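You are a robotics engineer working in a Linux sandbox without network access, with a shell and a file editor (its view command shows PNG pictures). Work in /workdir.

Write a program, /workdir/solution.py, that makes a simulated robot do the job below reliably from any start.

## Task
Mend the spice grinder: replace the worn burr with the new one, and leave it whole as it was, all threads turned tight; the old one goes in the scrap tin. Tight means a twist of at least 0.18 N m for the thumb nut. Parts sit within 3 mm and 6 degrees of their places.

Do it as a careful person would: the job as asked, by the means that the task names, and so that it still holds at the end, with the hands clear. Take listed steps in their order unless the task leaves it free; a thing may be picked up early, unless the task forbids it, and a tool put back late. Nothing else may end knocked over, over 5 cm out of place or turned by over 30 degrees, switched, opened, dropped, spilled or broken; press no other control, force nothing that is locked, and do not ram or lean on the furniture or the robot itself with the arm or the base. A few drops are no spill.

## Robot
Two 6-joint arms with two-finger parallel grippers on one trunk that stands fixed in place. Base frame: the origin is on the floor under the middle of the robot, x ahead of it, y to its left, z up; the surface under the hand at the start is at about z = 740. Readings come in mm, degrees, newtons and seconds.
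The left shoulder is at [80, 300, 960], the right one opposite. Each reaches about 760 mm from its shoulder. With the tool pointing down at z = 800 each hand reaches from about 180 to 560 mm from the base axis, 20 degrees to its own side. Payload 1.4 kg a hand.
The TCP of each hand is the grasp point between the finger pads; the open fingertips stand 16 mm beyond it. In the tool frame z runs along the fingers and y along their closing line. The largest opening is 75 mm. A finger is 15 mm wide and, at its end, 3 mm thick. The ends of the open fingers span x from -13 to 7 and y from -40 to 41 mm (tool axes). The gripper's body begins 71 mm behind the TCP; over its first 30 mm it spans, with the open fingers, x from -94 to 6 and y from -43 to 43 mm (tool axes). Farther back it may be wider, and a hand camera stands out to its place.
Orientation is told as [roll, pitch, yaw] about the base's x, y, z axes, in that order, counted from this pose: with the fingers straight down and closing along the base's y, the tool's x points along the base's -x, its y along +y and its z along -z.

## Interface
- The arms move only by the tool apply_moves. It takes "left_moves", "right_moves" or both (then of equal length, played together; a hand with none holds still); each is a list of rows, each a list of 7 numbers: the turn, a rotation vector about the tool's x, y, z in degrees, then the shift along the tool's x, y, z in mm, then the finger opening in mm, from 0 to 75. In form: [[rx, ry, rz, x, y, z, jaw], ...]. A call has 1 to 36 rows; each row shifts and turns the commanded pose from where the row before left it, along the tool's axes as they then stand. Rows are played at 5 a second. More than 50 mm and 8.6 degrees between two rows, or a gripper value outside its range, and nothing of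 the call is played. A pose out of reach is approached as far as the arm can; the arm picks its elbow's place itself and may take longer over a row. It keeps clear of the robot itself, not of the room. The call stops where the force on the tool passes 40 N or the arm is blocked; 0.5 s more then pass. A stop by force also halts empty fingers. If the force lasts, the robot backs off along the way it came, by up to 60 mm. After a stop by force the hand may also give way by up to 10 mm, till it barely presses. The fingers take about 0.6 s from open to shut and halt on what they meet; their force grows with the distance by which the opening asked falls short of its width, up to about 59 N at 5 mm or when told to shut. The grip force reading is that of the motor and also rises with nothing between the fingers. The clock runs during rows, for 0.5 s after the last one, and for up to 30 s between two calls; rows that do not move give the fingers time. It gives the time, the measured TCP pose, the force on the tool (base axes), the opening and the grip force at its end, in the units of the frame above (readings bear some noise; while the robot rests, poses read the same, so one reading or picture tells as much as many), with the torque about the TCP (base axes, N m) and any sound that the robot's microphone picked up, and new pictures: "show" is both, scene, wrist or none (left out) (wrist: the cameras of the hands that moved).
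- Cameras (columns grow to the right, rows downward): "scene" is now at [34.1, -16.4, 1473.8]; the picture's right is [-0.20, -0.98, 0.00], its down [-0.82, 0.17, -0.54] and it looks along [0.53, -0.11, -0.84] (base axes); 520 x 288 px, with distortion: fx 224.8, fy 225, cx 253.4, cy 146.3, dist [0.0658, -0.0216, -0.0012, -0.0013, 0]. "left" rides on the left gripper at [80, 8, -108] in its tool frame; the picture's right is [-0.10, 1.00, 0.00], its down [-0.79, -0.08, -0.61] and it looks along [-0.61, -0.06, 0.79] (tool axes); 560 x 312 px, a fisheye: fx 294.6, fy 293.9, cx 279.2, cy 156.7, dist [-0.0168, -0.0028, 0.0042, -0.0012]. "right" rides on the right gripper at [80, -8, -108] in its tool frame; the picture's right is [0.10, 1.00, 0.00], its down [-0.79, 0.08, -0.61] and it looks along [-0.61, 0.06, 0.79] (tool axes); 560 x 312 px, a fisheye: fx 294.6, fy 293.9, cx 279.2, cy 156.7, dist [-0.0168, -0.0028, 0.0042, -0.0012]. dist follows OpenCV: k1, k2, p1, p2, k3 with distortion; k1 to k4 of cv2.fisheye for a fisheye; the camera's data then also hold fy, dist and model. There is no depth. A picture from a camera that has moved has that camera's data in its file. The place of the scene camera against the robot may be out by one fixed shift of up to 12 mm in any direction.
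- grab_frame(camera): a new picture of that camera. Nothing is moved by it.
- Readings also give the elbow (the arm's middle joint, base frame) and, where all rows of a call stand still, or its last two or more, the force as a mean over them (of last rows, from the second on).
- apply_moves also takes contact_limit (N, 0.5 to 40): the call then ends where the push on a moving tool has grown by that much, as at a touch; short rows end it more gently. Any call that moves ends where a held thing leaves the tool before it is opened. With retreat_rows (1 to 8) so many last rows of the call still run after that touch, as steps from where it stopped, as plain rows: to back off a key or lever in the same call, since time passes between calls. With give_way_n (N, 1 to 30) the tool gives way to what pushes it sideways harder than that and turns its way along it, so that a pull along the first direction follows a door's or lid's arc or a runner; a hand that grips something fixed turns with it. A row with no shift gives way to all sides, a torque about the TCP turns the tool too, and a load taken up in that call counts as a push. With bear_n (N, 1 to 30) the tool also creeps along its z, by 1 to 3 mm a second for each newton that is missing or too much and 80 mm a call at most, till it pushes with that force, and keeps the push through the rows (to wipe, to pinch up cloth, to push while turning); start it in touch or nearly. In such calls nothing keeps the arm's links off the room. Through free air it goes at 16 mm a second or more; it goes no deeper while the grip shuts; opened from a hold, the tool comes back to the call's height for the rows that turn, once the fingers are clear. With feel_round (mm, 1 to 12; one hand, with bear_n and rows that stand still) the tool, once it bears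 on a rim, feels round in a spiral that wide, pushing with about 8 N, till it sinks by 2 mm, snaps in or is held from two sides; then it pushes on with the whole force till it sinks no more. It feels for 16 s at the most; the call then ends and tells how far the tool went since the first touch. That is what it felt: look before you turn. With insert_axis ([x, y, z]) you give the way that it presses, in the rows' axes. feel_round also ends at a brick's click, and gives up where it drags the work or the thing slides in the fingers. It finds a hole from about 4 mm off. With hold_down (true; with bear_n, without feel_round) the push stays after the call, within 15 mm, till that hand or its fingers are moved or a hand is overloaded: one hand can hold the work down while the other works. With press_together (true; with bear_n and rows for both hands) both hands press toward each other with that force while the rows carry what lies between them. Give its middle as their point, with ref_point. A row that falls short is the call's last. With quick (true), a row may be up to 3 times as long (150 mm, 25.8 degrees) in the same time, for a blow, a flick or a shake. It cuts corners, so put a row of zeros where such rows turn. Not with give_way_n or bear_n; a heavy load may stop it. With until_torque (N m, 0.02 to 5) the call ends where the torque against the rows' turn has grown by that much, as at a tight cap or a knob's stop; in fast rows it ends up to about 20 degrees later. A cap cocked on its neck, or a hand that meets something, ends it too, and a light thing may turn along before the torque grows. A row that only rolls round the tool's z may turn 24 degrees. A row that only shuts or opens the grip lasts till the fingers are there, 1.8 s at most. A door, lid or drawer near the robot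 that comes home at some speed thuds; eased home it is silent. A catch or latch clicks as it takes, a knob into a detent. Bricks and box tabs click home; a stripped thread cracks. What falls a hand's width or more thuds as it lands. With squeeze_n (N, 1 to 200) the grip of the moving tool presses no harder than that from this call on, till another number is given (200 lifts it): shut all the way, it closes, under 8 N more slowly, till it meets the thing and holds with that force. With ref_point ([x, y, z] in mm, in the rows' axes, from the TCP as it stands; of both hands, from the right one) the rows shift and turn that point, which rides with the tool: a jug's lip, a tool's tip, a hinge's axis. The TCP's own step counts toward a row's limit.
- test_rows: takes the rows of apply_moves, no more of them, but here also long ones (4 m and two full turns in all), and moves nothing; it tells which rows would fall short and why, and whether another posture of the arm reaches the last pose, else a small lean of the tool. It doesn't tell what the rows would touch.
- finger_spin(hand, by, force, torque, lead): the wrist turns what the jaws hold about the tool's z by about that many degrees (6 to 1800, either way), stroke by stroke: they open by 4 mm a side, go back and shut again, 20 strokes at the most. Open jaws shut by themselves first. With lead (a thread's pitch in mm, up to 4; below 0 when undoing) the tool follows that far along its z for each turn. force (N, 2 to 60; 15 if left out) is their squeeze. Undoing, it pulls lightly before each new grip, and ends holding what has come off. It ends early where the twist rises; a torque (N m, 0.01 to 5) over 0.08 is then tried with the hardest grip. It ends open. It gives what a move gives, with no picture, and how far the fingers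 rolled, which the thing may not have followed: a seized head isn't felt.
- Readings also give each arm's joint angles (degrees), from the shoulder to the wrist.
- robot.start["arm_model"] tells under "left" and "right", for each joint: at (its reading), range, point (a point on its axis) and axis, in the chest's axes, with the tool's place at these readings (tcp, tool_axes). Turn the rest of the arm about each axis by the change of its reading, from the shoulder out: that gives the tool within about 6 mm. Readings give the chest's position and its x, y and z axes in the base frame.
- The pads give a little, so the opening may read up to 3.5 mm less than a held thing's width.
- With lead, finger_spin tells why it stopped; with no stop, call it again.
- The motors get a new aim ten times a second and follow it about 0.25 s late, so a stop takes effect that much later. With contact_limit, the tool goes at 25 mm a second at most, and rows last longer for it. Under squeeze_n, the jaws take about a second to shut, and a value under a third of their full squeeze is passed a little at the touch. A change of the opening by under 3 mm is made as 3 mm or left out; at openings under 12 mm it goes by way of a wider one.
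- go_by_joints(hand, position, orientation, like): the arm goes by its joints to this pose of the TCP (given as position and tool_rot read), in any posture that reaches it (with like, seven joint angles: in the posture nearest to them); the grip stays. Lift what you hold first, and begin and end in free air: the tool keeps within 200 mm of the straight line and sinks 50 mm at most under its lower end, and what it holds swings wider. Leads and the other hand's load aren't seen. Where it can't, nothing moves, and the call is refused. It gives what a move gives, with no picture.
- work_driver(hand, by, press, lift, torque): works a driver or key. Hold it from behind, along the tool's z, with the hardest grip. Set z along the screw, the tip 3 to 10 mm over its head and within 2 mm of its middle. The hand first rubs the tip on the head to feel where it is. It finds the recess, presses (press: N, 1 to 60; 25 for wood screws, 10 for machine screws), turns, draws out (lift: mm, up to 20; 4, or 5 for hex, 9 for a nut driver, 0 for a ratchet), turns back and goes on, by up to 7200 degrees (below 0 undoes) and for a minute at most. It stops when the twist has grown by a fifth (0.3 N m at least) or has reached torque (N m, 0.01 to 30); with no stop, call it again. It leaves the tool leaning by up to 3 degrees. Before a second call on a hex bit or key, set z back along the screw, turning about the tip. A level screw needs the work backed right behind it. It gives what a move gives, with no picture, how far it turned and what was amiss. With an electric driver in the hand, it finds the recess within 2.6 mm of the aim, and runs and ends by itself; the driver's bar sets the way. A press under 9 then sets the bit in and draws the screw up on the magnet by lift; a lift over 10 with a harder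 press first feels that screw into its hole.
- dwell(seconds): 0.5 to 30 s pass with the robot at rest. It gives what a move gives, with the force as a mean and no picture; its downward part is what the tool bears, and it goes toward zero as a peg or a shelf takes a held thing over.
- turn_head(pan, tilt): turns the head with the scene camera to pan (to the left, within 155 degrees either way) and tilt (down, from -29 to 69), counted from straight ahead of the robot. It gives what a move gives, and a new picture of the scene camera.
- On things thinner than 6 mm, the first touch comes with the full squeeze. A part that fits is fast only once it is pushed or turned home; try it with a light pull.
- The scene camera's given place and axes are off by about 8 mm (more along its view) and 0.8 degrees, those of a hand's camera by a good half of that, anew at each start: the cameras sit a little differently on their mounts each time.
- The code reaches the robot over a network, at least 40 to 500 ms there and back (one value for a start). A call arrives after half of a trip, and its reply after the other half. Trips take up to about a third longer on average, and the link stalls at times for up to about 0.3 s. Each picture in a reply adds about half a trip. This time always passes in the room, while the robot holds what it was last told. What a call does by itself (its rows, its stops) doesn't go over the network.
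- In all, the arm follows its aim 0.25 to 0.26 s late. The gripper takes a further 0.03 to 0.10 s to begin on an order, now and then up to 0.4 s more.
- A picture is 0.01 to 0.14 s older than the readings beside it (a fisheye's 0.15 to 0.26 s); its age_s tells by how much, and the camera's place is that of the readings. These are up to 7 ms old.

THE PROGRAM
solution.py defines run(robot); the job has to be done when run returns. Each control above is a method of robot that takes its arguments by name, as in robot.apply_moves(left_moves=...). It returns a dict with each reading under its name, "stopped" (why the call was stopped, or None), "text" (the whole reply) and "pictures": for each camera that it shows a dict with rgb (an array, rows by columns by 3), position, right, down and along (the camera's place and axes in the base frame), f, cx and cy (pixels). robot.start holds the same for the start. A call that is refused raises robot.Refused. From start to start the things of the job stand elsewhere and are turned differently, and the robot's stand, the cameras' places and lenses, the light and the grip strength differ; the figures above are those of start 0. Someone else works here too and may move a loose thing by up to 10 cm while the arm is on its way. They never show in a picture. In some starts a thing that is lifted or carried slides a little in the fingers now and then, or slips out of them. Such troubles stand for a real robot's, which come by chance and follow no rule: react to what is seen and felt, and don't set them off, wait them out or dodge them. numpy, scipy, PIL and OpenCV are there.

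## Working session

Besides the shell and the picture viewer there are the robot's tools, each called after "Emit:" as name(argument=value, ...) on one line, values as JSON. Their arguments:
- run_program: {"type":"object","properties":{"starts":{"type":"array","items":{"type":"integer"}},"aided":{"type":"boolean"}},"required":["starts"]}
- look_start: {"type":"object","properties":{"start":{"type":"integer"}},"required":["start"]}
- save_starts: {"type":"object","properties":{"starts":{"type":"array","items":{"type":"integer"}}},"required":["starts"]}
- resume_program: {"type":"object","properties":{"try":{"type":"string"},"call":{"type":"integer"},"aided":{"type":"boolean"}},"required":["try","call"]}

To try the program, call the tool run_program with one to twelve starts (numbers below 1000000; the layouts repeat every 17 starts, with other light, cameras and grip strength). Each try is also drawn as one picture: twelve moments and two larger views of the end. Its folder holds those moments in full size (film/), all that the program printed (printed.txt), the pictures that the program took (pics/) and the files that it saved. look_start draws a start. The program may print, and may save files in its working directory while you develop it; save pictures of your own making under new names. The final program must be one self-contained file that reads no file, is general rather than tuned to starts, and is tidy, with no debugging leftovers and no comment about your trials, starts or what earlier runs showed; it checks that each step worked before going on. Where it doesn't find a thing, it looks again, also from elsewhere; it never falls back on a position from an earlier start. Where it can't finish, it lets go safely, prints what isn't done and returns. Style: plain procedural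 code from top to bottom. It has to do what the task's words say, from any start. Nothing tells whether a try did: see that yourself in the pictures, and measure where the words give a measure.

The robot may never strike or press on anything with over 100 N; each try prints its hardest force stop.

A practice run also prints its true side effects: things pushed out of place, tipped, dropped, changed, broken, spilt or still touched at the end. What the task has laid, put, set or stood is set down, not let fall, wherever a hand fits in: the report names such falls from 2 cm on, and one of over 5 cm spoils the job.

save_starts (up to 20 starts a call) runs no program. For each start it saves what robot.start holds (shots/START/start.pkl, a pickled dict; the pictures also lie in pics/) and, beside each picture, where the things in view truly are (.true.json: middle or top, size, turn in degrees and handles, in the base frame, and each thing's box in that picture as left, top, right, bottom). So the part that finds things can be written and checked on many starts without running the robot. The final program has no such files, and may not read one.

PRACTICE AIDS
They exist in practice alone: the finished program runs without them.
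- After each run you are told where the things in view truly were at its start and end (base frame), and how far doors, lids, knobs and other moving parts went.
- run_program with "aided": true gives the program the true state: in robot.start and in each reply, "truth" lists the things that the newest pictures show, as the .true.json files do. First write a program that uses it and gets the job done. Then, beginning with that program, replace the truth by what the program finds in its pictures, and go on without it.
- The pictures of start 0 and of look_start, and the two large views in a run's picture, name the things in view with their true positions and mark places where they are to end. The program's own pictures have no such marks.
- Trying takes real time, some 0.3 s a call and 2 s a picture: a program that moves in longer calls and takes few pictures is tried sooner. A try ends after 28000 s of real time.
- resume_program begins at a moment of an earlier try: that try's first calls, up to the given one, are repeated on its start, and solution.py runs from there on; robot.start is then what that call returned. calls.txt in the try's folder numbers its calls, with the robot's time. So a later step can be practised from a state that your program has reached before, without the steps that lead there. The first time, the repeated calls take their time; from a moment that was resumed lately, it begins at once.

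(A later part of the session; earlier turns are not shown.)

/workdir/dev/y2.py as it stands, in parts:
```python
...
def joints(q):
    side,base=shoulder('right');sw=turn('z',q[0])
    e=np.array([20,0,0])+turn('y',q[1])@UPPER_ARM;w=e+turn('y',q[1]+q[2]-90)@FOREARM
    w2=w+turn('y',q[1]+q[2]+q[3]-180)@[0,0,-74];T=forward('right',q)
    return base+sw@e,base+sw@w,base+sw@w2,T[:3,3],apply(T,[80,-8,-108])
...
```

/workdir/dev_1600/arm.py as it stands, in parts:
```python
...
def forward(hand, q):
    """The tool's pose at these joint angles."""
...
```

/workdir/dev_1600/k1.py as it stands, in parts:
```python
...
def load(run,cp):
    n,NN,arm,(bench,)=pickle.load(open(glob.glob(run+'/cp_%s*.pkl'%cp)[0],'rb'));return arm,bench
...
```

View /tmp/b.png

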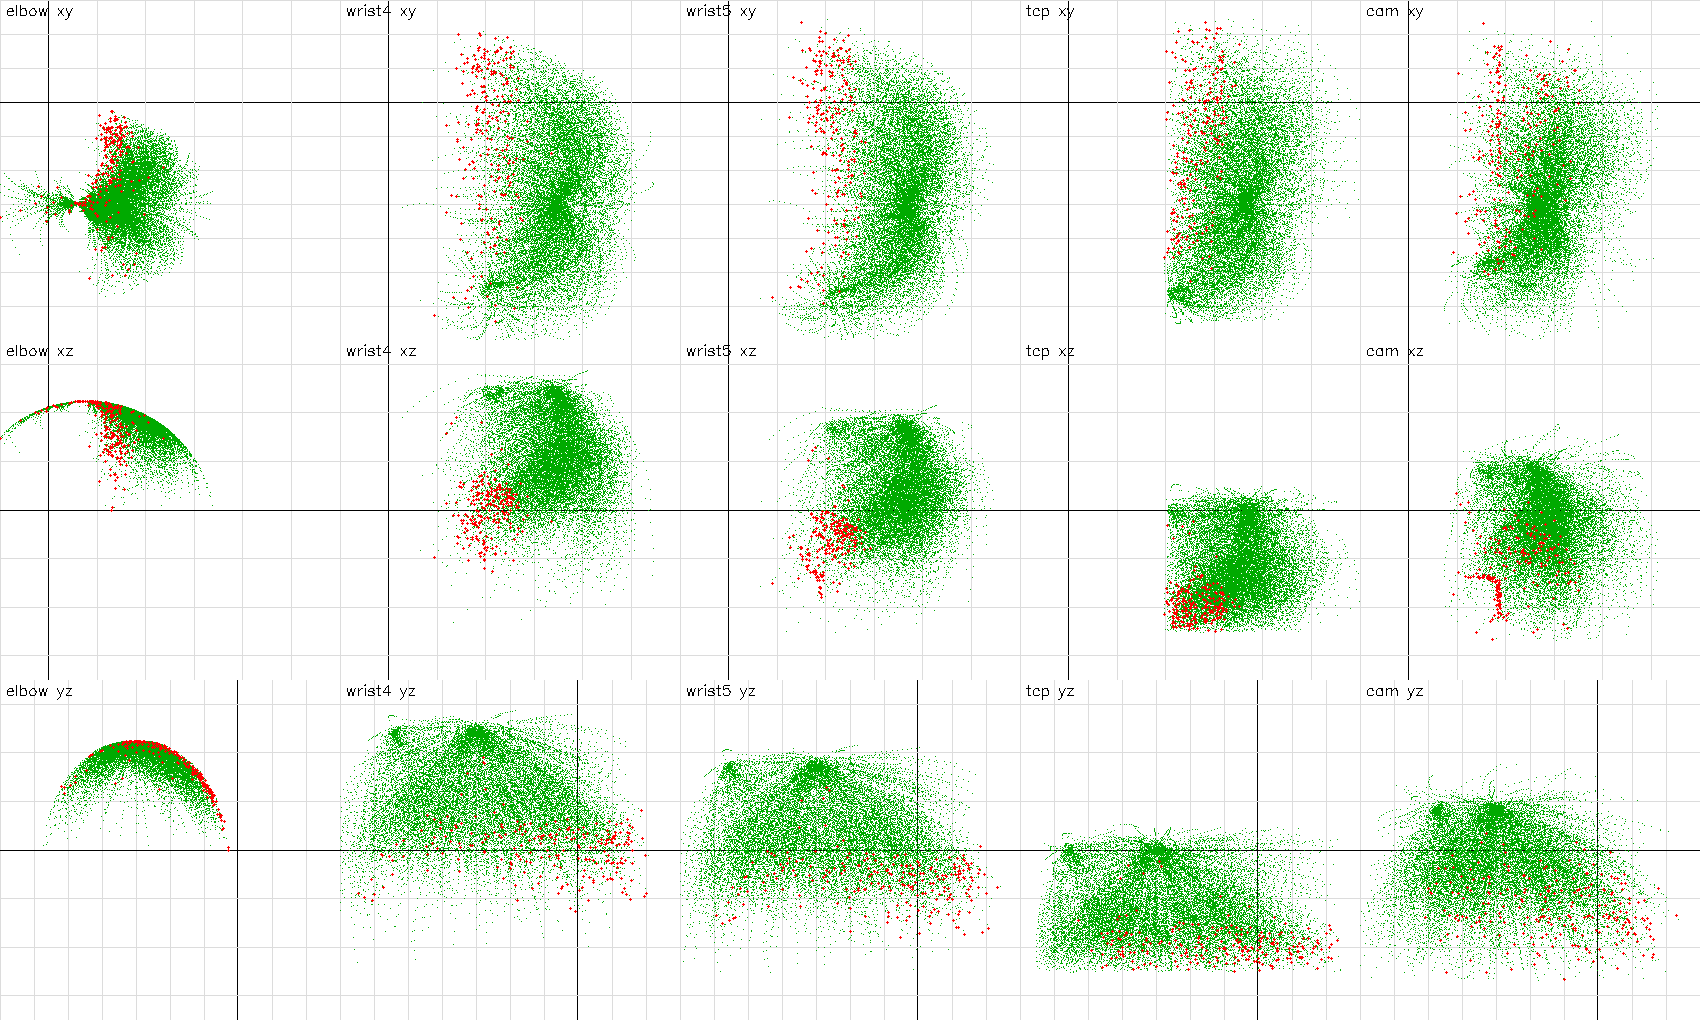

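```bash
cd /workdir/dev; cat > y3.py <<'EOF'
from y2 import *
np.set_printoptions(precision=0,suppress=True,linewidth=200)
def dbox(P,X0=150,Z0=830):
    d=np.stack([P[...,0]-X0,P[...,2]-Z0],-1);return np.linalg.norm(np.maximum(d,0),axis=-1)+np.minimum(d.max(-1),0)
TF=np.array([forward('right',q) for q in free]);TH=np.array([forward('right',h[1]) for h in hit])
JF=np.array([joints(q) for q in free]);JH=np.array([joints(h[1]) for h in hit])
pickle.dump((TF,TH,JF,JH,free,hit),open('/tmp/y3.pkl','wb'))
EOF
python3 y3.py; cat > y4.py <<'EOF'
import pickle,numpy as np
np.set_printoptions(precision=0,suppress=True,linewidth=200)
TF,TH,JF,JH,free,hit=pickle.load(open('/tmp/y3.pkl','rb'))
def dbox(P,X0,Z0):
    d=np.stack([P[...,0]-X0,P[...,2]-Z0],-1);return np.linalg.norm(np.maximum(d,0),axis=-1)+np.minimum(d.max(-1),0)
near=(JF[:,:,0].min(1)<330)&(JF[:,:,2].min(1)<1000);TF,JF=TF[near],JF[near]
G=np.array([(x,y,z) for x in range(-110,121,15) for y in range(-45,46,15) for z in range(-240,21,15)],float)
for X0,Z0 in((150,830),(130,810),(160,840)):
    left=np.ones(len(TH),bool);print('box',X0,Z0)
    rad=np.array([np.partition(dbox(TF[:,:3,:3]@g+TF[:,:3,3],X0,Z0),3)[3] for g in G])
    DH=np.array([dbox(TH[:,:3,:3]@g+TH[:,:3,3],X0,Z0) for g in G])
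    for it in range(7):
        cov=((DH<rad[:,None]+4)&left).sum(1);k=cov.argmax();print(G[k],round(rad[k]),cov[k]);left&=~(DH[k]<rad[k]+4)
    print('left',left.sum())
for k in np.flatnonzero(left): print(hit[k][1],JH[k].ravel(),hit[k][2:])
EOF
time python3 y4.py
```

```text
box 150 830
[-50.  45. -30.] 29 16
[ -5.  45. -30.] 29 9
[-110.   45.    0.] -12 5
[  70.   15. -180.] -19 5
[-35.  45. -60.] 28 4
[-5.  0. 15.] 48 3
[ 40. -45. -45.] 0 3
left 176
box 130 810
[-50.  45. -15.] 50 18
[-20.  45. -45.] 52 6
[ -5.  45. -15.] 49 5
[  70.   15. -180.] 1 5
[-110.   45.  -15.] 17 4
[-5.  0. 15.] 68 4
[ 55. -45. -30.] 13 4
left 175
box 160 840
[-35.  45. -45.] 22 17
[-110.   45.    0.] -22 8
[ -5.  45. -30.] 18 6
[  70.   15. -180.] -29 5
[-50.  45. -30.] 18 4
[-5.  0. 15.] 38 4
[ 40. -45. -45.] -10 3
left 174
[ 53.  22. 143. -11.  91.  96.] [ 131. -205. 1205.  204. -107.  984.  223.  -82.  917.  236.    3.  768.  143.   16.  864.] (6.0, 1.0)
[ 75.  80.  48.  55. 160. -44.] [ 131.  -29. 1005.  189.  194.  903.  188.  191.  829.  341.  117.  802.  252.   92.  900.] (12.0, 3.0)
[ 73.  44.  87.  15. 127.  95.] [ 119. -104. 1148.  184.  109. 1029.  196.  148.  967.  285.  214.  836.  155.  231.  866.] (13.0, 1.0)
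[ 76.  82.  42.  51. 153. -87.] [129. -27. 998. 187. 202. 911. 189. 208. 838. 352. 168. 801. 293. 177. 921.] (11.0, 2.0)
[ 65.  46.  93.  41.  90. -55.] [ 148. -109. 1143.  235.   78.  997.  235.   79.  923.  257.   42.  757.  304.  -24.  864.] (9.0, 2.0)
[ 64.  43.  93.  50. 133.  95.] [ 150. -119. 1152.  244.   70. 1014.  240.   62.  940.  306.   13.  789.  188.   73.  813.] (7.0, 1.0)
[ 22.  17. 153. -21.  64.  16.] [ 150. -263. 1212.  244. -226.  981.  279. -211.  918.  284. -119.  773.  184. -196.  820.] (7.0, 1.0)
[ 67.  58.  65.  63. 127.  97.] [ 157.  -76. 1100.  252.  142. 1016.  249.  135.  943.  305.   99.  784.  189.  156.  821.] (6.0, 1.0)
[-50. -19. 160.  10.  39. -42.] [  19. -251. 1210.  148. -404. 1057.  171. -432.  992.  276. -386.  864.  146. -420.  858.] (3.0, 1.0)
[-31.  13. 154.  14.  80.  84.] [ 127. -340. 1218.  225. -400.  993.  224. -399.  919.  255. -334.  763.  274. -277.  884.] (5.0, 2.0)
[ 23.  -7. 142.  44.  90.   5.] [  47. -306. 1222.  246. -220. 1093.  248. -220. 1019.  210. -232.  851.  134. -265.  957.] (5.0, 0.0)
[ 33. -17. 161.  -4. 120.  30.] [  13. -330. 1213.  175. -226. 1049.  214. -201.  992.  307. -218.  848.  173. -206.  861.] (3.0, 1.0)
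[ 66.  33. 152. -58. 109. -42.] [ 127. -149. 1181.  142. -115.  931.  165.  -62.  886.  279.   -5.  770.  247. -132.  802.] (7.0, 2.0)
[ 63.  11. 133.  39. 133.  77.] [  91. -239. 1220.  181.  -66. 1059.  180.  -68.  986.  244. -119.  835.  118.  -83.  864.] (5.0, 1.0)
[ 69.  48. 108.  34. 139. -74.] [ 139.  -98. 1136.  196.   45.  937.  191.   34.  864.  325.  -45.  791.  299.  -27.  922.] (4.0, 1.0)
[-71.  28. 129.  49.  54.  36.] [ 108. -436. 1193.  158. -578.  990.  147. -547.  924.  232. -428.  833.  199. -426.  963.] (6.0, 5.0)
[ 69.  60.  62.  59.  92. -76.] [ 148.  -68. 1094.  233.  156. 1018.  233.  156.  944.  273.  129.  779.  341.   92.  889.] (9.0, 2.0)
[ 73.  64.  79.  47. 157. -69.] [ 135.  -53. 1074.  192.  132.  913.  188.  119.  840.  343.   50.  815.  278.   70.  931.] (12.0, 4.0)
[ -41.    7.  152.   35.   46. -110.] [ 101. -335. 1222.  209. -429. 1014.  195. -417.  942.  234. -339.  794.  182. -462.  813.] (3.0, 1.0)
[ 57.   9. 137.   3. 118.  34.] [  92. -250. 1221.  194.  -92. 1053.  215.  -60.  990.  291.  -48.  835.  165.  -86.  865.] (6.0, 1.0)
[ 70.  44.  90.  15. 132.  44.] [ 130. -108. 1149.  204.   97. 1021.  217.  133.  958.  316.  148.  818.  187.  112.  826.] (8.0, 1.0)
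[ 57. -11. 157.  -6. 110.  20.] [  44. -325. 1219.  145. -169. 1048.  171. -130.  991.  246.  -93.  841.  134. -164.  864.] (6.0, 1.0)
[ 78.  55.  81.  36. 134. -42.] [ 107.  -69. 1112.  150.  140.  978.  152.  151.  905.  282.  105.  802.  237.   43.  912.] (4.0, 1.0)
[ 75.  62.  68.  16. 135.  33.] [ 127.  -56. 1084.  188.  162.  971.  199.  201.  910.  307.  218.  778.  185.  161.  779.] (12.0, 1.0)
[ 68.  48.  92.  50. 109. -57.] [ 141.  -99. 1136.  218.   90.  988.  213.   78.  915.  279.    0.  777.  303.  -25.  907.] (4.0, 1.0)
[-17.  15. 158.  15.  38. -90.] [ 143. -325. 1215.  229. -351.  980.  219. -348.  906.  231. -243.  771.  201. -374.  773.] (4.0, 1.0)
[ 45.  17. 134.  14. 103.  37.] [ 128. -231. 1213.  249. -108. 1029.  264.  -94.  957.  280.  -93.  786.  169. -113.  860.] (6.0, 0.0)
[ 67.  24. 125.  22. 111. -38.] [ 110. -182. 1201.  180.  -20. 1021.  185.   -9.  948.  259.  -54.  799.  241. -129.  910.] (7.0, 2.0)
[  9. -32. 137.  64. 129.   6.] [ -59. -319. 1184.  191. -279. 1179.  205. -277. 1107.  205. -380.  969.  100. -327. 1034.] (3.0, 1.0)
[ -6. -15. 165.  10.  57. -55.] [  11. -295. 1215.  186. -314. 1034.  212. -316.  965.  252. -260.  807.  184. -371.  842.] (4.0, 1.0)
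[ 23.  -1. 156.  -5. 107.  27.] [  72. -295. 1224.  220. -231. 1030.  255. -217.  966.  312. -225.  804.  185. -215.  847.] (3.0, 0.0)
[ 71.  36. 117. -36.  83. -51.] [ 117. -133. 1172.  170.   22.  981.  191.   84.  946.  249.  210.  844.  289.   81.  851.] (5.0, 1.0)
[ 12.  -1. 168. -21. 125.  40.] [  76. -297. 1224.  185. -274.  998.  225. -265.  936.  295. -324.  791.  187. -246.  806.] (4.0, 1.0)
[ 76.  46.  99.  55. 140. -52.] [ 109.  -96. 1143.  154.   89.  978.  148.   65.  908.  281.  -22.  841.  243.  -13.  970.] (8.0, 3.0)
[ 61.  52.  91.  83. 146. 107.] [ 172. -101. 1122.  268.   68.  961.  242.   22.  910.  301. -107.  812.  189.  -35.  797.] (4.0, 2.0)
[ 67.  54. 110.  36. 153. -53.] [ 150.  -85. 1116.  198.   30.  897.  188.    6.  827.  324.  -95.  795.  264.  -70.  913.] (9.0, 4.0)
[ 66.  16. 138.   5. 115. -52.] [  98. -216. 1214.  165.  -67. 1021.  176.  -42.  953.  278.  -60.  816.  258. -146.  917.] (3.0, 1.0)
[ 14. -45. 139.  54. 104.  15.] [-100. -341. 1148.  141. -279. 1191.  178. -270. 1128.  234. -285.  966.  108. -278. 1011.] (3.0, 0.0)
[ 66.  19. 124.  17. 114.  47.] [ 103. -201. 1209.  180.  -24. 1046.  190.   -2.  976.  235.    7.  811.  118.  -32.  864.] (4.0, 0.0)
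[ 62.  28. 138. -39. 109.  22.] [ 127. -172. 1193.  181.  -69.  969.  208.  -16.  924.  290.   59.  793.  184.  -24.  789.] (9.0, 1.0)
[ 68.  49.  94.  74. 125. -47.] [ 142.  -98. 1134.  216.   84.  976.  200.   42.  916.  276.  -91.  840.  282.  -54.  969.] (6.0, 3.0)
[ 66.  43. 115.  56. 130.   2.] [ 143. -117. 1152.  203.   16.  946.  185.  -23.  885.  237. -166.  806.  170. -154.  922.] (4.0, 2.0)
[-24.  -4. 155.   5.  76. -27.] [  60. -300. 1223.  217. -372. 1040.  245. -384.  972.  283. -378.  805.  164. -399.  863.] (4.0, 0.0)
[ 34.  16. 141.  27. 132.  70.] [ 138. -248. 1213.  263. -166. 1010.  258. -169.  936.  281. -250.  787.  185. -162.  820.] (5.0, 1.0)
[-39.   7. 157. -25.  90.   0.] [ 101. -333. 1222.  198. -412. 1003.  236. -443.  947.  294. -491.  792.  188. -413.  822.] (5.0, 1.0)
[ 79.  42.  95.  65. 142. -25.] [  99. -106. 1155.  140.   99. 1015.  134.   71.  947.  261.  -26.  883.  197.  -39. 1000.] (8.0, 3.0)
[ 59.  23. 140. -21. 129.  49.] [ 123. -195. 1203.  190.  -85.  987.  214.  -45.  928.  318.  -26.  793.  184.  -34.  795.] (7.0, 1.0)
[-22. -51. 148.  42.  72. -18.] [-112. -230. 1125.  119. -324. 1158.  164. -342. 1102.  249. -336.  952.  116. -351.  974.] (3.0, 1.0)
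[ 39. -23. 163.  16. 111. -27.] [  -3. -351. 1204.  153. -225. 1052.  176. -206.  984.  241. -253.  832.  159. -322.  912.] (4.0, 1.0)
[ 72.  42.  94.  50. 120. -40.] [ 120. -113. 1156.  184.   90. 1022.  182.   82.  948.  270.    4.  823.  253.  -35.  951.] (6.0, 1.0)
[ 64.  49.  82.  32. 118.  57.] [ 155. -101. 1132.  252.  101. 1015.  261.  119.  944.  311.  121.  779.  187.  107.  829.] (8.0, 0.0)
[  6.   9. 149.  16.  63. -26.] [ 120. -294. 1221.  267. -280. 1016.  274. -279.  943.  246. -224.  782.  178. -317.  852.] (5.0, 1.0)
[ 59.  35. 106.  43. 132.  78.] [ 148. -154. 1177.  252.   19. 1026.  250.   15.  952.  309.  -41.  800.  186.    6.  831.] (8.0, 1.0)
[ 73.  51.  90.  48. 121. -67.] [ 127.  -86. 1127.  187.  106.  975.  184.   94.  902.  287.   23.  784.  296.   17.  918.] (9.0, 3.0)
[ 65.  40. 109.  48. 113. -45.] [ 142. -127. 1161.  217.   33.  981.  208.   13.  910.  262.  -90.  784.  271. -109.  917.] (6.0, 2.0)
[ 20. -48. 142.  46. 115.  18.] [-105. -360. 1137.  129. -275. 1179.  174. -259. 1122.  258. -289.  975.  126. -273.  995.] (3.0, 1.0)
[ 76.  58.  85.  17. 134. -63.] [ 117.  -63. 1099.  163.  128.  941.  169.  153.  871.  312.  131.  778.  274.   66.  890.] (13.0, 2.0)
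[ 61.  32. 109.  16. 120.  50.] [ 137. -161. 1184.  234.   15. 1032.  248.   40.  964.  314.   45.  805.  186.   27.  842.] (8.0, 1.0)
[ 75.  65.  70.  74. 145. -62.] [ 128.  -49. 1071.  184.  157.  937.  175.  122.  873.  315.   34.  828.  280.   79.  950.] (8.0, 3.0)
[ 57.  15. 136.  34. 112. -49.] [ 107. -228. 1216.  201.  -84. 1031.  198.  -90.  957.  253. -175.  819.  250. -216.  947.] (7.0, 4.0)
[ 76.  15. 142.   5. 143. -52.] [  82. -216. 1215.  120.  -69. 1013.  125.  -47.  943.  273.  -87.  866.  211. -152.  966.] (4.0, 2.0)
[ 69.  43.  90.  21. 128.  47.] [ 132. -115. 1154.  213.   91. 1033.  225.  122.  967.  311.  133.  818.  182.   99.  838.] (13.0, 1.0)
[ 73.  71.  68.  57. 161. -36.] [ 138.  -41. 1044.  198.  155.  898.  192.  136.  827.  338.   47.  809.  247.   39.  907.] (9.0, 2.0)
[ 73.  53.  95.  36. 136. -68.] [ 127.  -78. 1118.  180.   95.  942.  179.   90.  868.  314.   25.  784.  286.   19.  916.] (8.0, 2.0)
[ 62.  56. 116.  50. 134. -32.] [ 171.  -89. 1108.  214.   -6.  874.  191.  -50.  819.  263. -198.  768.  241. -154.  893.] (3.0, 3.0)
[ 34.  11. 152. -10.  88.   0.] [ 118. -260. 1219.  226. -187. 1003.  254. -168.  937.  282. -142.  769.  188. -220.  828.] (3.0, 0.0)
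[ 63.  53. 123. -60.  67. -59.] [ 163.  -94. 1119.  198.  -23.  880.  228.   36.  848.  265.  176.  755.  327.   57.  755.] (14.0, 3.0)
[ 68.  43.  93.  11. 105.  22.] [ 135. -114. 1153.  216.   84. 1019.  231.  121.  957.  277.  162.  797.  187.   71.  838.] (6.0, 0.0)
[ 70.  52.  65.  74. 139.  99.] [ 137.  -85. 1121.  220.  146. 1062.  215.  133.  990.  299.   81.  849.  175.  132.  858.] (10.0, 2.0)
[ 77.  53.  91.  -2. 118. -48.] [ 113.  -75. 1118.  157.  112.  954.  168.  156.  896.  285.  188.  774.  265.   75.  844.] (6.0, 1.0)
[ 62.  24. 136. -14. 137.  66.] [ 120. -186. 1200.  184.  -64.  989.  203.  -28.  927.  316.  -15.  798.  183.    4.  795.] (8.0, 2.0)
[ 63.  42. 127.  36. 129. -45.] [ 148. -126. 1157.  196.  -31.  929.  182.  -59.  862.  262. -184.  775.  247. -170.  908.] (4.0, 3.0)
[ 71.  45.  84.  21. 105.  23.] [ 129. -105. 1146.  205.  109. 1037.  217.  143.  972.  255.  177.  808.  169.   86.  857.] (13.0, 1.0)
[ 63.  32. 134.  -1. 134.  -2.] [ 132. -159. 1185.  186.  -51.  963.  195.  -33.  892.  295.  -93.  766.  190. -153.  826.] (3.0, 1.0)
[ 71.  44. 113.  18. 135. -46.] [ 126. -106. 1148.  174.   34.  944.  175.   39.  871.  300.  -29.  774.  250.  -74.  891.] (8.0, 2.0)
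[ 47. -10. 153.   8. 129.  46.] [  43. -318. 1220.  175. -177. 1058.  199. -152.  993.  287. -174.  847.  154. -158.  863.] (4.0, 1.0)
[ 66.  60.  72.  79.  99. -33.] [ 161.  -73. 1092.  251.  130.  972.  236.   95.  908.  235.  -31.  791.  267.  -38.  922.] (6.0, 2.0)
[ 62.  29. 109.  53. 103. -42.] [ 129. -168. 1190.  225.   16. 1047.  218.    3.  975.  247.  -85.  830.  263. -126.  957.] (5.0, 2.0)
[ 70.  37. 116.  62. 156. -52.] [ 120. -131. 1170.  176.   25.  979.  162.  -15.  919.  304. -111.  905.  246.  -63. 1016.] (4.0, 2.0)
[ 69.  49.  83.  25. 133.  53.] [ 139.  -94. 1132.  217.  112. 1010.  227.  138.  941.  320.  135.  796.  187.  116.  812.] (6.0, 1.0)
[ 60.  12. 147. -10. 102. -68.] [  97. -236. 1218.  170. -110. 1013.  189.  -77.  949.  287.  -57.  809.  291. -155.  902.] (4.0, 2.0)
[ 80.  68.  52.  32. 130. -43.] [ 104.  -39. 1059.  144.  200.  989.  150.  234.  923.  282.  233.  813.  242.  135.  896.] (4.0, 0.0)
[ 48.  11. 160. -32.  79. -13.] [ 107. -248. 1219.  173. -174.  987.  205. -138.  931.  238.  -66.  779.  190. -189.  805.] (3.0, 1.0)
[ 70.  39. 100.   7.  84. -61.] [ 125. -126. 1166.  197.   68. 1022.  211.  107.  961.  258.  174.  810.  309.   67.  874.] (15.0, 3.0)
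[-20.  -4. 164. -23. 104. -36.] [  61. -300. 1223.  191. -349. 1013.  238. -366.  958.  289. -454.  820.  164. -436.  866.] (5.0, 1.0)
[-37.   5. 150.  25.  74. -90.] [  96. -327. 1223.  220. -421. 1025.  220. -421.  951.  222. -417.  779.  164. -507.  860.] (5.0, 1.0)
[ 75.  42. 109.  29. 138. -81.] [ 110. -111. 1157.  153.   55.  972.  153.   55.  898.  299.   10.  818.  272.   11.  950.] (6.0, 2.0)
[  9. -18. 142.  54. 140.  -1.] [  -2. -310. 1211.  232. -272. 1124.  235. -271. 1050.  217. -403.  941.  122. -342. 1015.] (3.0, 1.0)
[ 60.  19. 142. -16. 140.  44.] [ 113. -209. 1210.  182.  -90.  998.  203.  -53.  938.  321.  -65.  813.  187.  -67.  802.] (5.0, 1.0)
[ 45.  23. 146. -37.  89.  51.] [ 147. -213. 1203.  221. -139.  974.  260. -101.  924.  307.   -1.  792.  184.  -45.  824.] (7.0, 1.0)
[-50.  40. 122.  53.  70.  24.] [ 181. -445. 1163.  265. -546.  949.  238. -514.  888.  218. -375.  789.  208. -384.  923.] (4.0, 2.0)
[-71.  50. 121.  69.  33.  25.] [ 133. -511. 1129.  164. -603.  896.  144. -543.  859.  258. -414.  857.  195. -469.  963.] (4.0, 4.0)
[ 28.  33. 125.  63. 129.  78.] [ 205. -222. 1181.  335. -153.  976.  292. -176.  921.  229. -290.  808.  173. -175.  852.] (3.0, 1.0)
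[-32. -26. 167.   6.  68. -28.] [ -20. -249. 1198.  150. -357. 1045.  183. -379.  983.  252. -373.  826.  123. -388.  860.] (5.0, 1.0)
[-13.  27. 148.  18. 148. 105.] [ 198. -332. 1195.  276. -350.  955.  260. -346.  883.  217. -457.  759.  258. -329.  747.] (4.0, 1.0)
[ 58.  43. 129.  46. 134.  -8.] [ 164. -131. 1154.  214.  -49.  921.  191.  -88.  863.  239. -240.  799.  183. -213.  918.] (4.0, 4.0)
[ 58.  34. 112.  26.  77. -58.] [ 148. -157. 1178.  247.    3. 1010.  252.   12.  936.  251.   14.  764.  307.  -76.  847.] (5.0, 1.0)
[ 74.  52.  98.  63. 141. -42.] [ 124.  -80. 1121.  173.   87.  939.  162.   48.  877.  284.  -63.  827.  244.  -32.  952.] (14.0, 5.0)
[ 68.  56.  64.  56. 131.  82.] [ 150.  -79. 1108.  242.  145. 1036.  244.  149.  962.  315.  122.  808.  187.  151.  837.] (9.0, 1.0)
[-42.  13. 148.   9.  95.  23.] [ 118. -352. 1217.  221. -445. 1007.  232. -454.  934.  228. -446.  762.  179. -357.  851.] (4.0, 0.0)
[ 75.  51.  79.  13. 140.  44.] [ 118.  -82. 1125.  177.  136. 1011.  188.  178.  952.  305.  200.  828.  177.  162.  816.] (21.0, 2.0)
[ 73.  64.  76.  67. 150. -61.] [ 137.  -54. 1074.  198.  138.  921.  187.  105.  856.  330.   15.  821.  284.   58.  941.] (16.0, 3.0)
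[-32.  -2. 156.  11.  93.  12.] [  69. -305. 1224.  205. -390. 1029.  221. -399.  957.  221. -400.  785.  141. -332.  869.] (5.0, 0.0)
[ 59.  28. 132. -15.  86.   7.] [ 134. -177. 1194.  205.  -58.  983.  227.  -21.  923.  244.   38.  762.  182.  -74.  804.] (6.0, 1.0)
[ 69.  41. 108.  -9. 133.  39.] [ 129. -119. 1159.  191.   46.  979.  208.   90.  922.  317.  116.  791.  189.   75.  786.] (4.0, 0.0)
[ 70.  56.  66.  29. 112.  35.] [ 142.  -75. 1107.  225.  149. 1025.  237.  182.  960.  289.  211.  799.  182.  142.  841.] (14.0, 1.0)
[ 62.  39.  97.  47. 131.  87.] [ 146. -135. 1165.  244.   54. 1030.  242.   50.  956.  304.    7.  802.  183.   57.  833.] (11.0, 1.0)
[ 70.  58.  58.  67. 129.  64.] [ 145.  -72. 1100.  231.  159. 1046.  230.  156.  972.  290.  105.  820.  163.  110.  862.] (15.0, 1.0)
[ 28.  28. 159. -38.  35. -87.] [ 187. -231. 1193.  213. -218.  942.  246. -200.  879.  252.  -70.  765.  320. -186.  764.] (13.0, 3.0)
[-65.  54. 104.  73.  65.  11.] [ 158. -511. 1116.  220. -645.  911.  196. -593.  865.  207. -432.  806.  184. -474.  932.] (5.0, 2.0)
[ 46.  18. 167. -61.  70. -13.] [ 132. -226. 1211.  158. -199.  961.  201. -155.  919.  242.  -45.  794.  202. -173.  783.] (3.0, 1.0)
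[ 47.  34. 162. -48. 123. -66.] [ 174. -176. 1178.  167. -184.  926.  193. -155.  863.  316. -204.  753.  258. -275.  852.] (4.0, 2.0)
[ 67.  65.  56.  65. 130.  55.] [ 159.  -61. 1073.  251.  162.  998.  248.  154.  924.  306.   86.  777.  181.   88.  825.] (15.0, 2.0)
[ 61.  13. 138.  -3. 139.  45.] [  99. -231. 1217.  182.  -82. 1032.  201.  -48.  969.  315.  -62.  840.  180.  -67.  835.] (13.0, 2.0)
[-75.  27. 131.  46.  55.  52.] [  96. -435. 1195.  135. -576.  990.  127. -547.  922.  226. -443.  827.  213. -447.  961.] (3.0, 2.0)
[-55.   0. 150.   2.  58.  -6.] [  72. -318. 1224.  172. -460. 1040.  191. -488.  975.  276. -461.  828.  156. -414.  865.] (4.0, 1.0)
[ 58.  30. 109.  41. 118.  86.] [ 142. -171. 1188.  252.    3. 1042.  252.    3.  968.  283.  -20.  800.  173.   32.  859.] (3.0, 0.0)
[ 42.  13. 142.  24.  94. -95.] [ 118. -247. 1217.  235. -142. 1020.  235. -142.  946.  277. -181.  784.  334. -224.  897.] (3.0, 1.0)
[ -3.   8. 153.  12.  88. -18.] [ 116. -303. 1221.  254. -311. 1010.  264. -311.  937.  244. -317.  766.  155. -349.  862.] (3.0, 1.0)
[ 67.  51.  70.  70. 131. 104.] [ 148.  -93. 1127.  242.  129. 1055.  237.  117.  982.  302.   70.  830.  188.  137.  855.] (6.0, 1.0)
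[ 42.  16. 163. -46. 106.  14.] [ 129. -238. 1214.  176. -194.  970.  217. -158.  920.  307. -122.  778.  185. -179.  788.] (10.0, 2.0)
[ 68.  43.  94.  49. 110. -63.] [ 135. -113. 1152.  212.   82. 1012.  209.   74.  939.  284.    5.  800.  309.  -19.  930.] (4.0, 1.0)
[ 56.  37. 108.  45. 136.  53.] [ 160. -153. 1171.  267.    4. 1006.  260.   -6.  933.  311. -100.  798.  186.  -73.  839.] (7.0, 1.0)
[ 25.  -3. 152.  32. 125.  76.] [  66. -297. 1224.  228. -222. 1045.  227. -222.  971.  242. -282.  811.  166. -181.  856.] (6.0, 1.0)
[ 68.  49. 108.  64. 151.   3.] [ 141.  -97. 1134.  197.   45.  933.  179.    0.  876.  281. -134.  841.  186. -123.  936.] (5.0, 2.0)
[-16. -22. 147.  33.  92.   6.] [ -15. -279. 1205.  211. -342. 1114.  238. -350. 1045.  258. -358.  875.  149. -323.  945.] (4.0, 1.0)
[ 60.  27. 128. -24. 113.  74.] [ 129. -179. 1196.  207.  -42.  999.  235.    7.  951.  316.  100.  831.  184.   90.  854.] (8.0, 1.0)
[ 74.  49.  94.  -7. 134.  36.] [ 120.  -89. 1133.  173.   98.  973.  187.  147.  919.  300.  186.  795.  176.  133.  783.] (22.0, 2.0)
[  24.    7.  146.   32.   75. -105.] [ 106. -280. 1222.  258. -213. 1032.  253. -215.  959.  251. -214.  787.  324. -291.  869.] (3.0, 1.0)
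[ 64.  49.  80.  53. 105.  96.] [ 157. -103. 1132.  257.  101. 1023.  256.   99.  949.  257.   97.  777.  163.  147.  859.] (7.0, 0.0)
[ 67.  23. 122.  37. 122. -80.] [ 109. -187. 1203.  183.  -13. 1036.  182.  -16.  962.  292.  -77.  844.  301.  -82.  979.] (4.0, 2.0)
[ 72.  50. 101.  42. 143. -34.] [ 128.  -89. 1131.  181.   75.  946.  176.   59.  874.  300.  -36.  802.  236.  -55.  919.] (6.0, 2.0)
[-59.  23. 140.  28.  65.  53.] [ 124. -404. 1204.  191. -514.  987.  184. -502.  915.  244. -405.  786.  235. -375.  917.] (4.0, 2.0)
[ 76.  52.  89.  49. 133. -72.] [ 115.  -80. 1124.  163.  115.  972.  160.  103.  899.  292.   39.  808.  279.   49.  942.] (5.0, 1.0)
[ 73.  68.  74.  65. 127. -51.] [ 139.  -48. 1061.  198.  143.  908.  189.  113.  841.  289.    4.  753.  283.   23.  886.] (9.0, 3.0)
[-39.  19. 146.   7.  61.   9.] [ 142. -365. 1210.  238. -443.  990.  247. -450.  917.  283. -369.  770.  180. -348.  853.] (5.0, 1.0)
[-38.  -3. 147.  34.  99.  78.] [  64. -303. 1224.  217. -421. 1063.  219. -423.  989.  227. -409.  817.  262. -318.  911.] (3.0, 2.0)
[  8.  10. 157.  24. 149.  98.] [ 126. -291. 1220.  237. -275.  994.  224. -277.  922.  223. -398.  799.  206. -265.  786.] (5.0, 2.0)
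[ -0. -24. 159.  34. 119.  68.] [ -26. -299. 1202.  188. -301. 1069.  202. -301.  996.  216. -347.  831.  169. -232.  882.] (4.0, 1.0)
[-19.  -1. 165. -23. 104.  15.] [  76. -306. 1224.  194. -346. 1005.  237. -361.  947.  293. -410.  791.  187. -333.  822.] (5.0, 1.0)
[-62.  44. 125.  45.  53.  31.] [ 155. -479. 1151.  204. -572.  922.  185. -536.  860.  244. -395.  782.  210. -411.  911.] (3.0, 2.0)
[-47.  -6. 147.  37.  88.  77.] [  55. -294. 1223.  191. -442. 1070.  193. -443.  996.  226. -406.  832.  259. -336.  942.] (7.0, 3.0)
[ 37.  -0. 151.  11. 110.  43.] [  76. -288. 1224.  212. -185. 1038.  230. -171.  968.  263. -183.  800.  144. -169.  860.] (6.0, 0.0)
[-62.  14. 141.  32.  66.  71.] [ 100. -374. 1216.  174. -514. 1020.  170. -506.  946.  248. -428.  814.  260. -402.  945.] (7.0, 4.0)
[ 48.  25. 155. -63.  92.  37.] [ 148. -202. 1199.  188. -157.  954.  232. -108.  921.  306.    6.  814.  188.  -59.  801.] (4.0, 1.0)
[ 45.   3. 148.  -6. 117.  29.] [  84. -276. 1224.  204. -155. 1038.  235. -125.  977.  317. -124.  826.  186. -145.  850.] (5.0, 1.0)
[-68.  26. 134.  48.  39.  49.] [ 111. -427. 1197.  163. -555.  986.  150. -522.  921.  265. -408.  864.  220. -427.  990.] (3.0, 4.0)
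[ 74.  54.  84.  -4. 137.  33.] [ 123.  -75. 1115.  179.  126.  973.  193.  178.  922.  313.  216.  805.  191.  163.  786.] (4.0, 0.0)
[ 72.  40. 118.  24. 130. -67.] [ 118. -120. 1163.  163.   20.  958.  162.   17.  884.  286.  -46.  783.  271.  -61.  916.] (10.0, 4.0)
[ 67.  53.  77.  49.  87. -69.] [ 149.  -88. 1121.  236.  121. 1011.  237.  123.  937.  262.   99.  768.  329.   45.  872.] (11.0, 2.0)
[ 38.   8. 144.   6. 116.  48.] [ 107. -264. 1221.  239. -163. 1031.  260. -147.  962.  311. -162.  799.  188. -135.  846.] (3.0, 1.0)
[ 56.  19. 126.  51. 126.  83.] [ 119. -211. 1209.  223.  -54. 1041.  212.  -72.  970.  237. -148.  818.  128.  -82.  862.] (4.0, 1.0)
[-25.   2. 157. -23. 138.   0.] [  86. -312. 1224.  217. -374. 1018.  263. -396.  964.  251. -528.  854.  183. -412.  854.] (7.0, 2.0)
[-62.  49. 117.  57.  53.  12.] [ 164. -494. 1132.  220. -598.  909.  196. -553.  855.  235. -398.  791.  186. -429.  913.] (3.0, 2.0)
[-57.  21. 133.  48.  64.  32.] [ 123. -398. 1206.  210. -533. 1012.  196. -510.  943.  228. -387.  828.  202. -374.  959.] (4.0, 2.0)
[ 60.  28. 117.  43. 102. -48.] [ 132. -173. 1192.  226.  -10. 1024.  220.  -20.  950.  251.  -97.  800.  273. -144.  924.] (6.0, 2.0)
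[ 63.  36.  96.  48. 133.  81.] [ 140. -144. 1173.  242.   55. 1055.  242.   55.  981.  312.   11.  830.  187.   53.  855.] (5.0, 1.0)
[ 51.  10. 139.  31. 106. -68.] [ 100. -250. 1220.  212. -109. 1044.  213. -108.  970.  271. -172.  822.  290. -219.  947.] (3.0, 2.0)
[ 34.   7. 143.  33. 122.  74.] [ 102. -271. 1222.  248. -172. 1042.  246. -174.  968.  260. -227.  805.  169. -144.  858.] (3.0, 1.0)
[ 57.  24. 118.  34.  82. -67.] [ 130. -191. 1200.  237.  -27. 1042.  239.  -23.  968.  251.  -38.  797.  310. -113.  892.] (3.0, 1.0)
[-57.  47. 109.  75.  77.  53.] [ 177. -479. 1139.  260. -607.  938.  229. -558.  892.  213. -405.  816.  273. -435.  932.] (4.0, 2.0)
[ 41.  20. 142. -13.  88.  32.] [ 142. -229. 1209.  244. -141.  995.  273. -115.  932.  297.  -57.  772.  186. -111.  826.] (7.0, 1.0)
[-11.   2. 144.  38.  90.   3.] [  88. -306. 1224.  272. -342. 1055.  268. -341.  981.  215. -328.  818.  142. -318.  931.] (4.0, 0.0)
[ 21. -20. 155.  25.  88.  -4.] [  -4. -325. 1209.  197. -247. 1078.  221. -237. 1008.  236. -230.  837.  138. -286.  910.] (5.0, 1.0)
[ 59.  18. 132.   2. 132.  38.] [ 112. -215. 1212.  203.  -64. 1031.  222.  -34.  966.  319.  -49.  825.  186.  -66.  838.] (6.0, 1.0)
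[ 47.  17. 133.  14. 119.  49.] [ 126. -230. 1213.  245. -103. 1031.  259.  -88.  959.  308. -113.  796.  183.  -98.  845.] (6.0, 1.0)
[ 55.  27. 120.  23. 103.  50.] [ 140. -187. 1196.  247.  -35. 1025.  254.  -24.  952.  259.  -24.  780.  152.  -39.  862.] (3.0, 0.0)
[ 58.  23. 120.  41. 119.  85.] [ 127. -195. 1202.  231.  -30. 1043.  228.  -34.  969.  254.  -71.  803.  146.  -15.  860.] (5.0, 1.0)
[ 66.  60.  60.  81. 132.  67.] [ 160.  -73. 1092.  258.  149. 1021.  247.  125.  952.  293.   28.  817.  169.   56.  862.] (6.0, 1.0)
[ -6.  -2. 164. -16. 109.  26.] [  71. -301. 1224.  202. -316. 1008.  243. -320.  947.  296. -362.  789.  189. -289.  824.] (4.0, 1.0)
[ 72.  55.  80.  34. 143.  33.] [ 132.  -76. 1113.  198.  129.  982.  202.  143.  910.  312.   95.  786.  185.   55.  806.] (11.0, 1.0)
[  8.   5. 148.  22. 141.  36.] [ 102. -294. 1223.  264. -271. 1032.  271. -270.  958.  263. -386.  831.  176. -287.  860.] (4.0, 1.0)
[ 74.  52.  68.  74. 120. -50.] [ 121.  -80. 1122.  186.  153. 1050.  181.  135.  978.  273.   50.  861.  274.   36.  995.] (9.0, 3.0)
[ 66.  45.  91.  13. 107.  35.] [ 144. -112. 1147.  231.   83. 1013.  246.  118.  950.  292.  159.  789.  184.   89.  831.] (11.0, 1.0)
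real	0m30.440s
user	0m30.505s
sys	0m0.032s
```

```bash
cd /workdir/dev; cat > y4.py <<'EOF'
import pickle,numpy as np
np.set_printoptions(precision=0,suppress=True,linewidth=200)
TF,TH,JF,JH,free,hit=pickle.load(open('/tmp/y3.pkl','rb'))
def dbox(P,X0,Z0):
    d=np.stack([P[...,0]-X0,P[...,2]-Z0],-1);return np.linalg.norm(np.maximum(d,0),axis=-1)+np.minimum(d.max(-1),0)
near=(JF[:,:,0].min(1)<330)&(JF[:,:,2].min(1)<1000)&(JF[:,:,1].min(1)>-480);TF,JF=TF[near],JF[near]
G=np.array([(x,y,z) for x in range(-110,121,15) for y in range(-45,46,15) for z in range(-240,21,15)],float)
for X0,Z0 in((150,830),):
    left=JH[:,:,1].min(1)>-480;print('box',X0,Z0,left.sum())
    rad=np.array([np.partition(dbox(TF[:,:3,:3]@g+TF[:,:3,3],X0,Z0),1)[1] for g in G])
    DH=np.array([dbox(TH[:,:3,:3]@g+TH[:,:3,3],X0,Z0) for g in G])
    for it in range(7):
        cov=((DH<rad[:,None]+5)&left).sum(1);k=cov.argmax();print(G[k],round(rad[k]),cov[k]);left&=~(DH[k]<rad[k]+5)
    print('left',left.sum())
for k in np.flatnonzero(left)[:30]: print(hit[k][1],JH[k].ravel())
EOF
time python3 y4.py
```

```text
box 150 830 201
[-95.  30. -60.] 34 35
[ -5.  45. -45.] 31 20
[ -65.  -15. -165.] 48 15
[  85.  -45. -105.] 13 12
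[-65.  45. -30.] 25 9
[-20. -30. -30.] 49 8
[115. -45. -75.] -14 8
left 94
[ 64.  43.  93.  50. 133.  95.] [ 150. -119. 1152.  244.   70. 1014.  240.   62.  940.  306.   13.  789.  188.   73.  813.]
[ 22.  17. 153. -21.  64.  16.] [ 150. -263. 1212.  244. -226.  981.  279. -211.  918.  284. -119.  773.  184. -196.  820.]
[ 39.  21. 128.  35.  32. -94.] [ 148. -229. 1207.  286. -117. 1028.  282. -120.  954.  204.  -31.  829.  299. -126.  818.]
[ 67.  58.  65.  63. 127.  97.] [ 157.  -76. 1100.  252.  142. 1016.  249.  135.  943.  305.   99.  784.  189.  156.  821.]
[ 70.  33. 140. -53. 108.   9.] [ 115. -144. 1180.  145.  -62.  943.  166.   -1.  906.  248.   93.  788.  169.  -14.  770.]
[-31.  13. 154.  14.  80.  84.] [ 127. -340. 1218.  225. -400.  993.  224. -399.  919.  255. -334.  763.  274. -277.  884.]
[ 23.  -7. 142.  44.  90.   5.] [  47. -306. 1222.  246. -220. 1093.  248. -220. 1019.  210. -232.  851.  134. -265.  957.]
[ 33. -17. 161.  -4. 120.  30.] [  13. -330. 1213.  175. -226. 1049.  214. -201.  992.  307. -218.  848.  173. -206.  861.]
[ 66.  33. 152. -58. 109. -42.] [ 127. -149. 1181.  142. -115.  931.  165.  -62.  886.  279.   -5.  770.  247. -132.  802.]
[ 63.  11. 133.  39. 133.  77.] [  91. -239. 1220.  181.  -66. 1059.  180.  -68.  986.  244. -119.  835.  118.  -83.  864.]
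[ 57.   9. 137.   3. 118.  34.] [  92. -250. 1221.  194.  -92. 1053.  215.  -60.  990.  291.  -48.  835.  165.  -86.  865.]
[ 70.  44.  90.  15. 132.  44.] [ 130. -108. 1149.  204.   97. 1021.  217.  133.  958.  316.  148.  818.  187.  112.  826.]
[ 57. -11. 157.  -6. 110.  20.] [  44. -325. 1219.  145. -169. 1048.  171. -130.  991.  246.  -93.  841.  134. -164.  864.]
[ 78.  55.  81.  36. 134. -42.] [ 107.  -69. 1112.  150.  140.  978.  152.  151.  905.  282.  105.  802.  237.   43.  912.]
[ 75.  62.  68.  16. 135.  33.] [ 127.  -56. 1084.  188.  162.  971.  199.  201.  910.  307.  218.  778.  185.  161.  779.]
[ 45.  17. 134.  14. 103.  37.] [ 128. -231. 1213.  249. -108. 1029.  264.  -94.  957.  280.  -93.  786.  169. -113.  860.]
[  9. -32. 137.  64. 129.   6.] [ -59. -319. 1184.  191. -279. 1179.  205. -277. 1107.  205. -380.  969.  100. -327. 1034.]
[ -6. -15. 165.  10.  57. -55.] [  11. -295. 1215.  186. -314. 1034.  212. -316.  965.  252. -260.  807.  184. -371.  842.]
[ 23.  -1. 156.  -5. 107.  27.] [  72. -295. 1224.  220. -231. 1030.  255. -217.  966.  312. -225.  804.  185. -215.  847.]
[ 71.  36. 117. -36.  83. -51.] [ 117. -133. 1172.  170.   22.  981.  191.   84.  946.  249.  210.  844.  289.   81.  851.]
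[ 66.  16. 138.   5. 115. -52.] [  98. -216. 1214.  165.  -67. 1021.  176.  -42.  953.  278.  -60.  816.  258. -146.  917.]
[ 14. -45. 139.  54. 104.  15.] [-100. -341. 1148.  141. -279. 1191.  178. -270. 1128.  234. -285.  966.  108. -278. 1011.]
[ 62.  28. 138. -39. 109.  22.] [ 127. -172. 1193.  181.  -69.  969.  208.  -16.  924.  290.   59.  793.  184.  -24.  789.]
[-24.  -4. 155.   5.  76. -27.] [  60. -300. 1223.  217. -372. 1040.  245. -384.  972.  283. -378.  805.  164. -399.  863.]
[ 59.  23. 140. -21. 129.  49.] [ 123. -195. 1203.  190.  -85.  987.  214.  -45.  928.  318.  -26.  793.  184.  -34.  795.]
[-22. -51. 148.  42.  72. -18.] [-112. -230. 1125.  119. -324. 1158.  164. -342. 1102.  249. -336.  952.  116. -351.  974.]
[ 39. -23. 163.  16. 111. -27.] [  -3. -351. 1204.  153. -225. 1052.  176. -206.  984.  241. -253.  832.  159. -322.  912.]
[ 64.  49.  82.  32. 118.  57.] [ 155. -101. 1132.  252.  101. 1015.  261.  119.  944.  311.  121.  779.  187.  107.  829.]
[  6.   9. 149.  16.  63. -26.] [ 120. -294. 1221.  267. -280. 1016.  274. -279.  943.  246. -224.  782.  178. -317.  852.]
[ 59.  35. 106.  43. 132.  78.] [ 148. -154. 1177.  252.   19. 1026.  250.   15.  952.  309.  -41.  800.  186.    6.  831.]
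real	0m7.646s
user	0m7.711s
sys	0m0.036s
```

```bash
cd /workdir/dev; cat > y5.py <<'EOF'
import pickle,numpy as np
np.set_printoptions(precision=0,suppress=True,linewidth=200)
TF,TH,JF,JH,free,hit=pickle.load(open('/tmp/y3.pkl','rb'))
def dbox(P,X0=150,Z0=830):
    d=np.stack([P[...,0]-X0,P[...,2]-Z0],-1);return np.linalg.norm(np.maximum(d,0),axis=-1)+np.minimum(d.max(-1),0)
d=dbox(JF[:,4]);k=np.flatnonzero(d<30);print(len(k));print(JF[k,4][np.argsort(JF[k,4,1])][::max(1,len(k)//30)].tolist().__len__())
print(JF[k,4][np.argsort(JF[k,4,1])][::max(1,len(k)//30)].T)
EOF
python3 y5.py
```

```text
233
34
[[ 168.  152.   98.  132.  129.  141.   73.  169.  179.  158.  172.  107.  132.  128.  155.  156.  170.  167.  174.  110.  124.  172.  110.   97.  138.  127.  150.  131.  161.  176.  149.   89.
    85.  178.]
 [-689. -659. -648. -642. -635. -628. -616. -612. -609. -605. -596. -559. -558. -552. -547. -544. -538. -534. -530. -528. -526. -513. -500. -499. -497. -496. -467. -466. -462. -458. -454. -450.
  -190.  -57.]
 [ 843.  845.  811.  818.  838.  849.  856.  844.  818.  825.  839.  774.  790.  831.  854.  852.  834.  812.  830.  834.  848.  778.  831.  820.  857.  833.  847.  827.  774.  839.  758.  784.
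   834.  776.]]
```

```bash
cd /workdir/dev; sed -i 's/>-480/>-400/g; s/,1)\[1\]/,8)[8]/; s/range(7)/range(9)/; s/\[:30\]/[:22]/' y4.py; python3 y4.py
```

```text
box 150 830 189
[-80.  30. -60.] 44 52
[ 100.  -15. -105.] 19 52
[ -35.  -30. -135.] 82 20
[-20.   0. -15.] 71 14
[ 100.    0. -135.] 5 14
[-95.  45. -45.] 26 7
[-20.  30. -60.] 47 5
[ 115.    0. -120.] 3 4
[ 55. -45.   0.] -3 3
left 18
[ 23.  -7. 142.  44.  90.   5.] [  47. -306. 1222.  246. -220. 1093.  248. -220. 1019.  210. -232.  851.  134. -265.  957.]
[  9. -32. 137.  64. 129.   6.] [ -59. -319. 1184.  191. -279. 1179.  205. -277. 1107.  205. -380.  969.  100. -327. 1034.]
[ -6. -15. 165.  10.  57. -55.] [  11. -295. 1215.  186. -314. 1034.  212. -316.  965.  252. -260.  807.  184. -371.  842.]
[ 71.  36. 117. -36.  83. -51.] [ 117. -133. 1172.  170.   22.  981.  191.   84.  946.  249.  210.  844.  289.   81.  851.]
[ 14. -45. 139.  54. 104.  15.] [-100. -341. 1148.  141. -279. 1191.  178. -270. 1128.  234. -285.  966.  108. -278. 1011.]
[-22. -51. 148.  42.  72. -18.] [-112. -230. 1125.  119. -324. 1158.  164. -342. 1102.  249. -336.  952.  116. -351.  974.]
[ 39. -23. 163.  16. 111. -27.] [  -3. -351. 1204.  153. -225. 1052.  176. -206.  984.  241. -253.  832.  159. -322.  912.]
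[ 20. -48. 142.  46. 115.  18.] [-105. -360. 1137.  129. -275. 1179.  174. -259. 1122.  258. -289.  975.  126. -273.  995.]
[ 70.  37. 116.  62. 156. -52.] [ 120. -131. 1170.  176.   25.  979.  162.  -15.  919.  304. -111.  905.  246.  -63. 1016.]
[ 40.   3. 143.  33.  83. -87.] [  86. -278. 1224.  228. -158. 1053.  228. -157.  979.  244. -175.  809.  306. -244.  906.]
[ 47.  34. 162. -48. 123. -66.] [ 174. -176. 1178.  167. -184.  926.  193. -155.  863.  316. -204.  753.  258. -275.  852.]
[ -3.   8. 153.  12.  88. -18.] [ 116. -303. 1221.  254. -311. 1010.  264. -311.  937.  244. -317.  766.  155. -349.  862.]
[ 67.  51.  70.  70. 131. 104.] [ 148.  -93. 1127.  242.  129. 1055.  237.  117.  982.  302.   70.  830.  188.  137.  855.]
[ 68.  49. 108.  64. 151.   3.] [ 141.  -97. 1134.  197.   45.  933.  179.    0.  876.  281. -134.  841.  186. -123.  936.]
[-16. -22. 147.  33.  92.   6.] [ -15. -279. 1205.  211. -342. 1114.  238. -350. 1045.  258. -358.  875.  149. -323.  945.]
[ 63.  36.  96.  48. 133.  81.] [ 140. -144. 1173.  242.   55. 1055.  242.   55.  981.  312.   11.  830.  187.   53.  855.]
[ 21. -20. 155.  25.  88.  -4.] [  -4. -325. 1209.  197. -247. 1078.  221. -237. 1008.  236. -230.  837.  138. -286.  910.]
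[ 66.  60.  60.  81. 132.  67.] [ 160.  -73. 1092.  258.  149. 1021.  247.  125.  952.  293.   28.  817.  169.   56.  862.]
```

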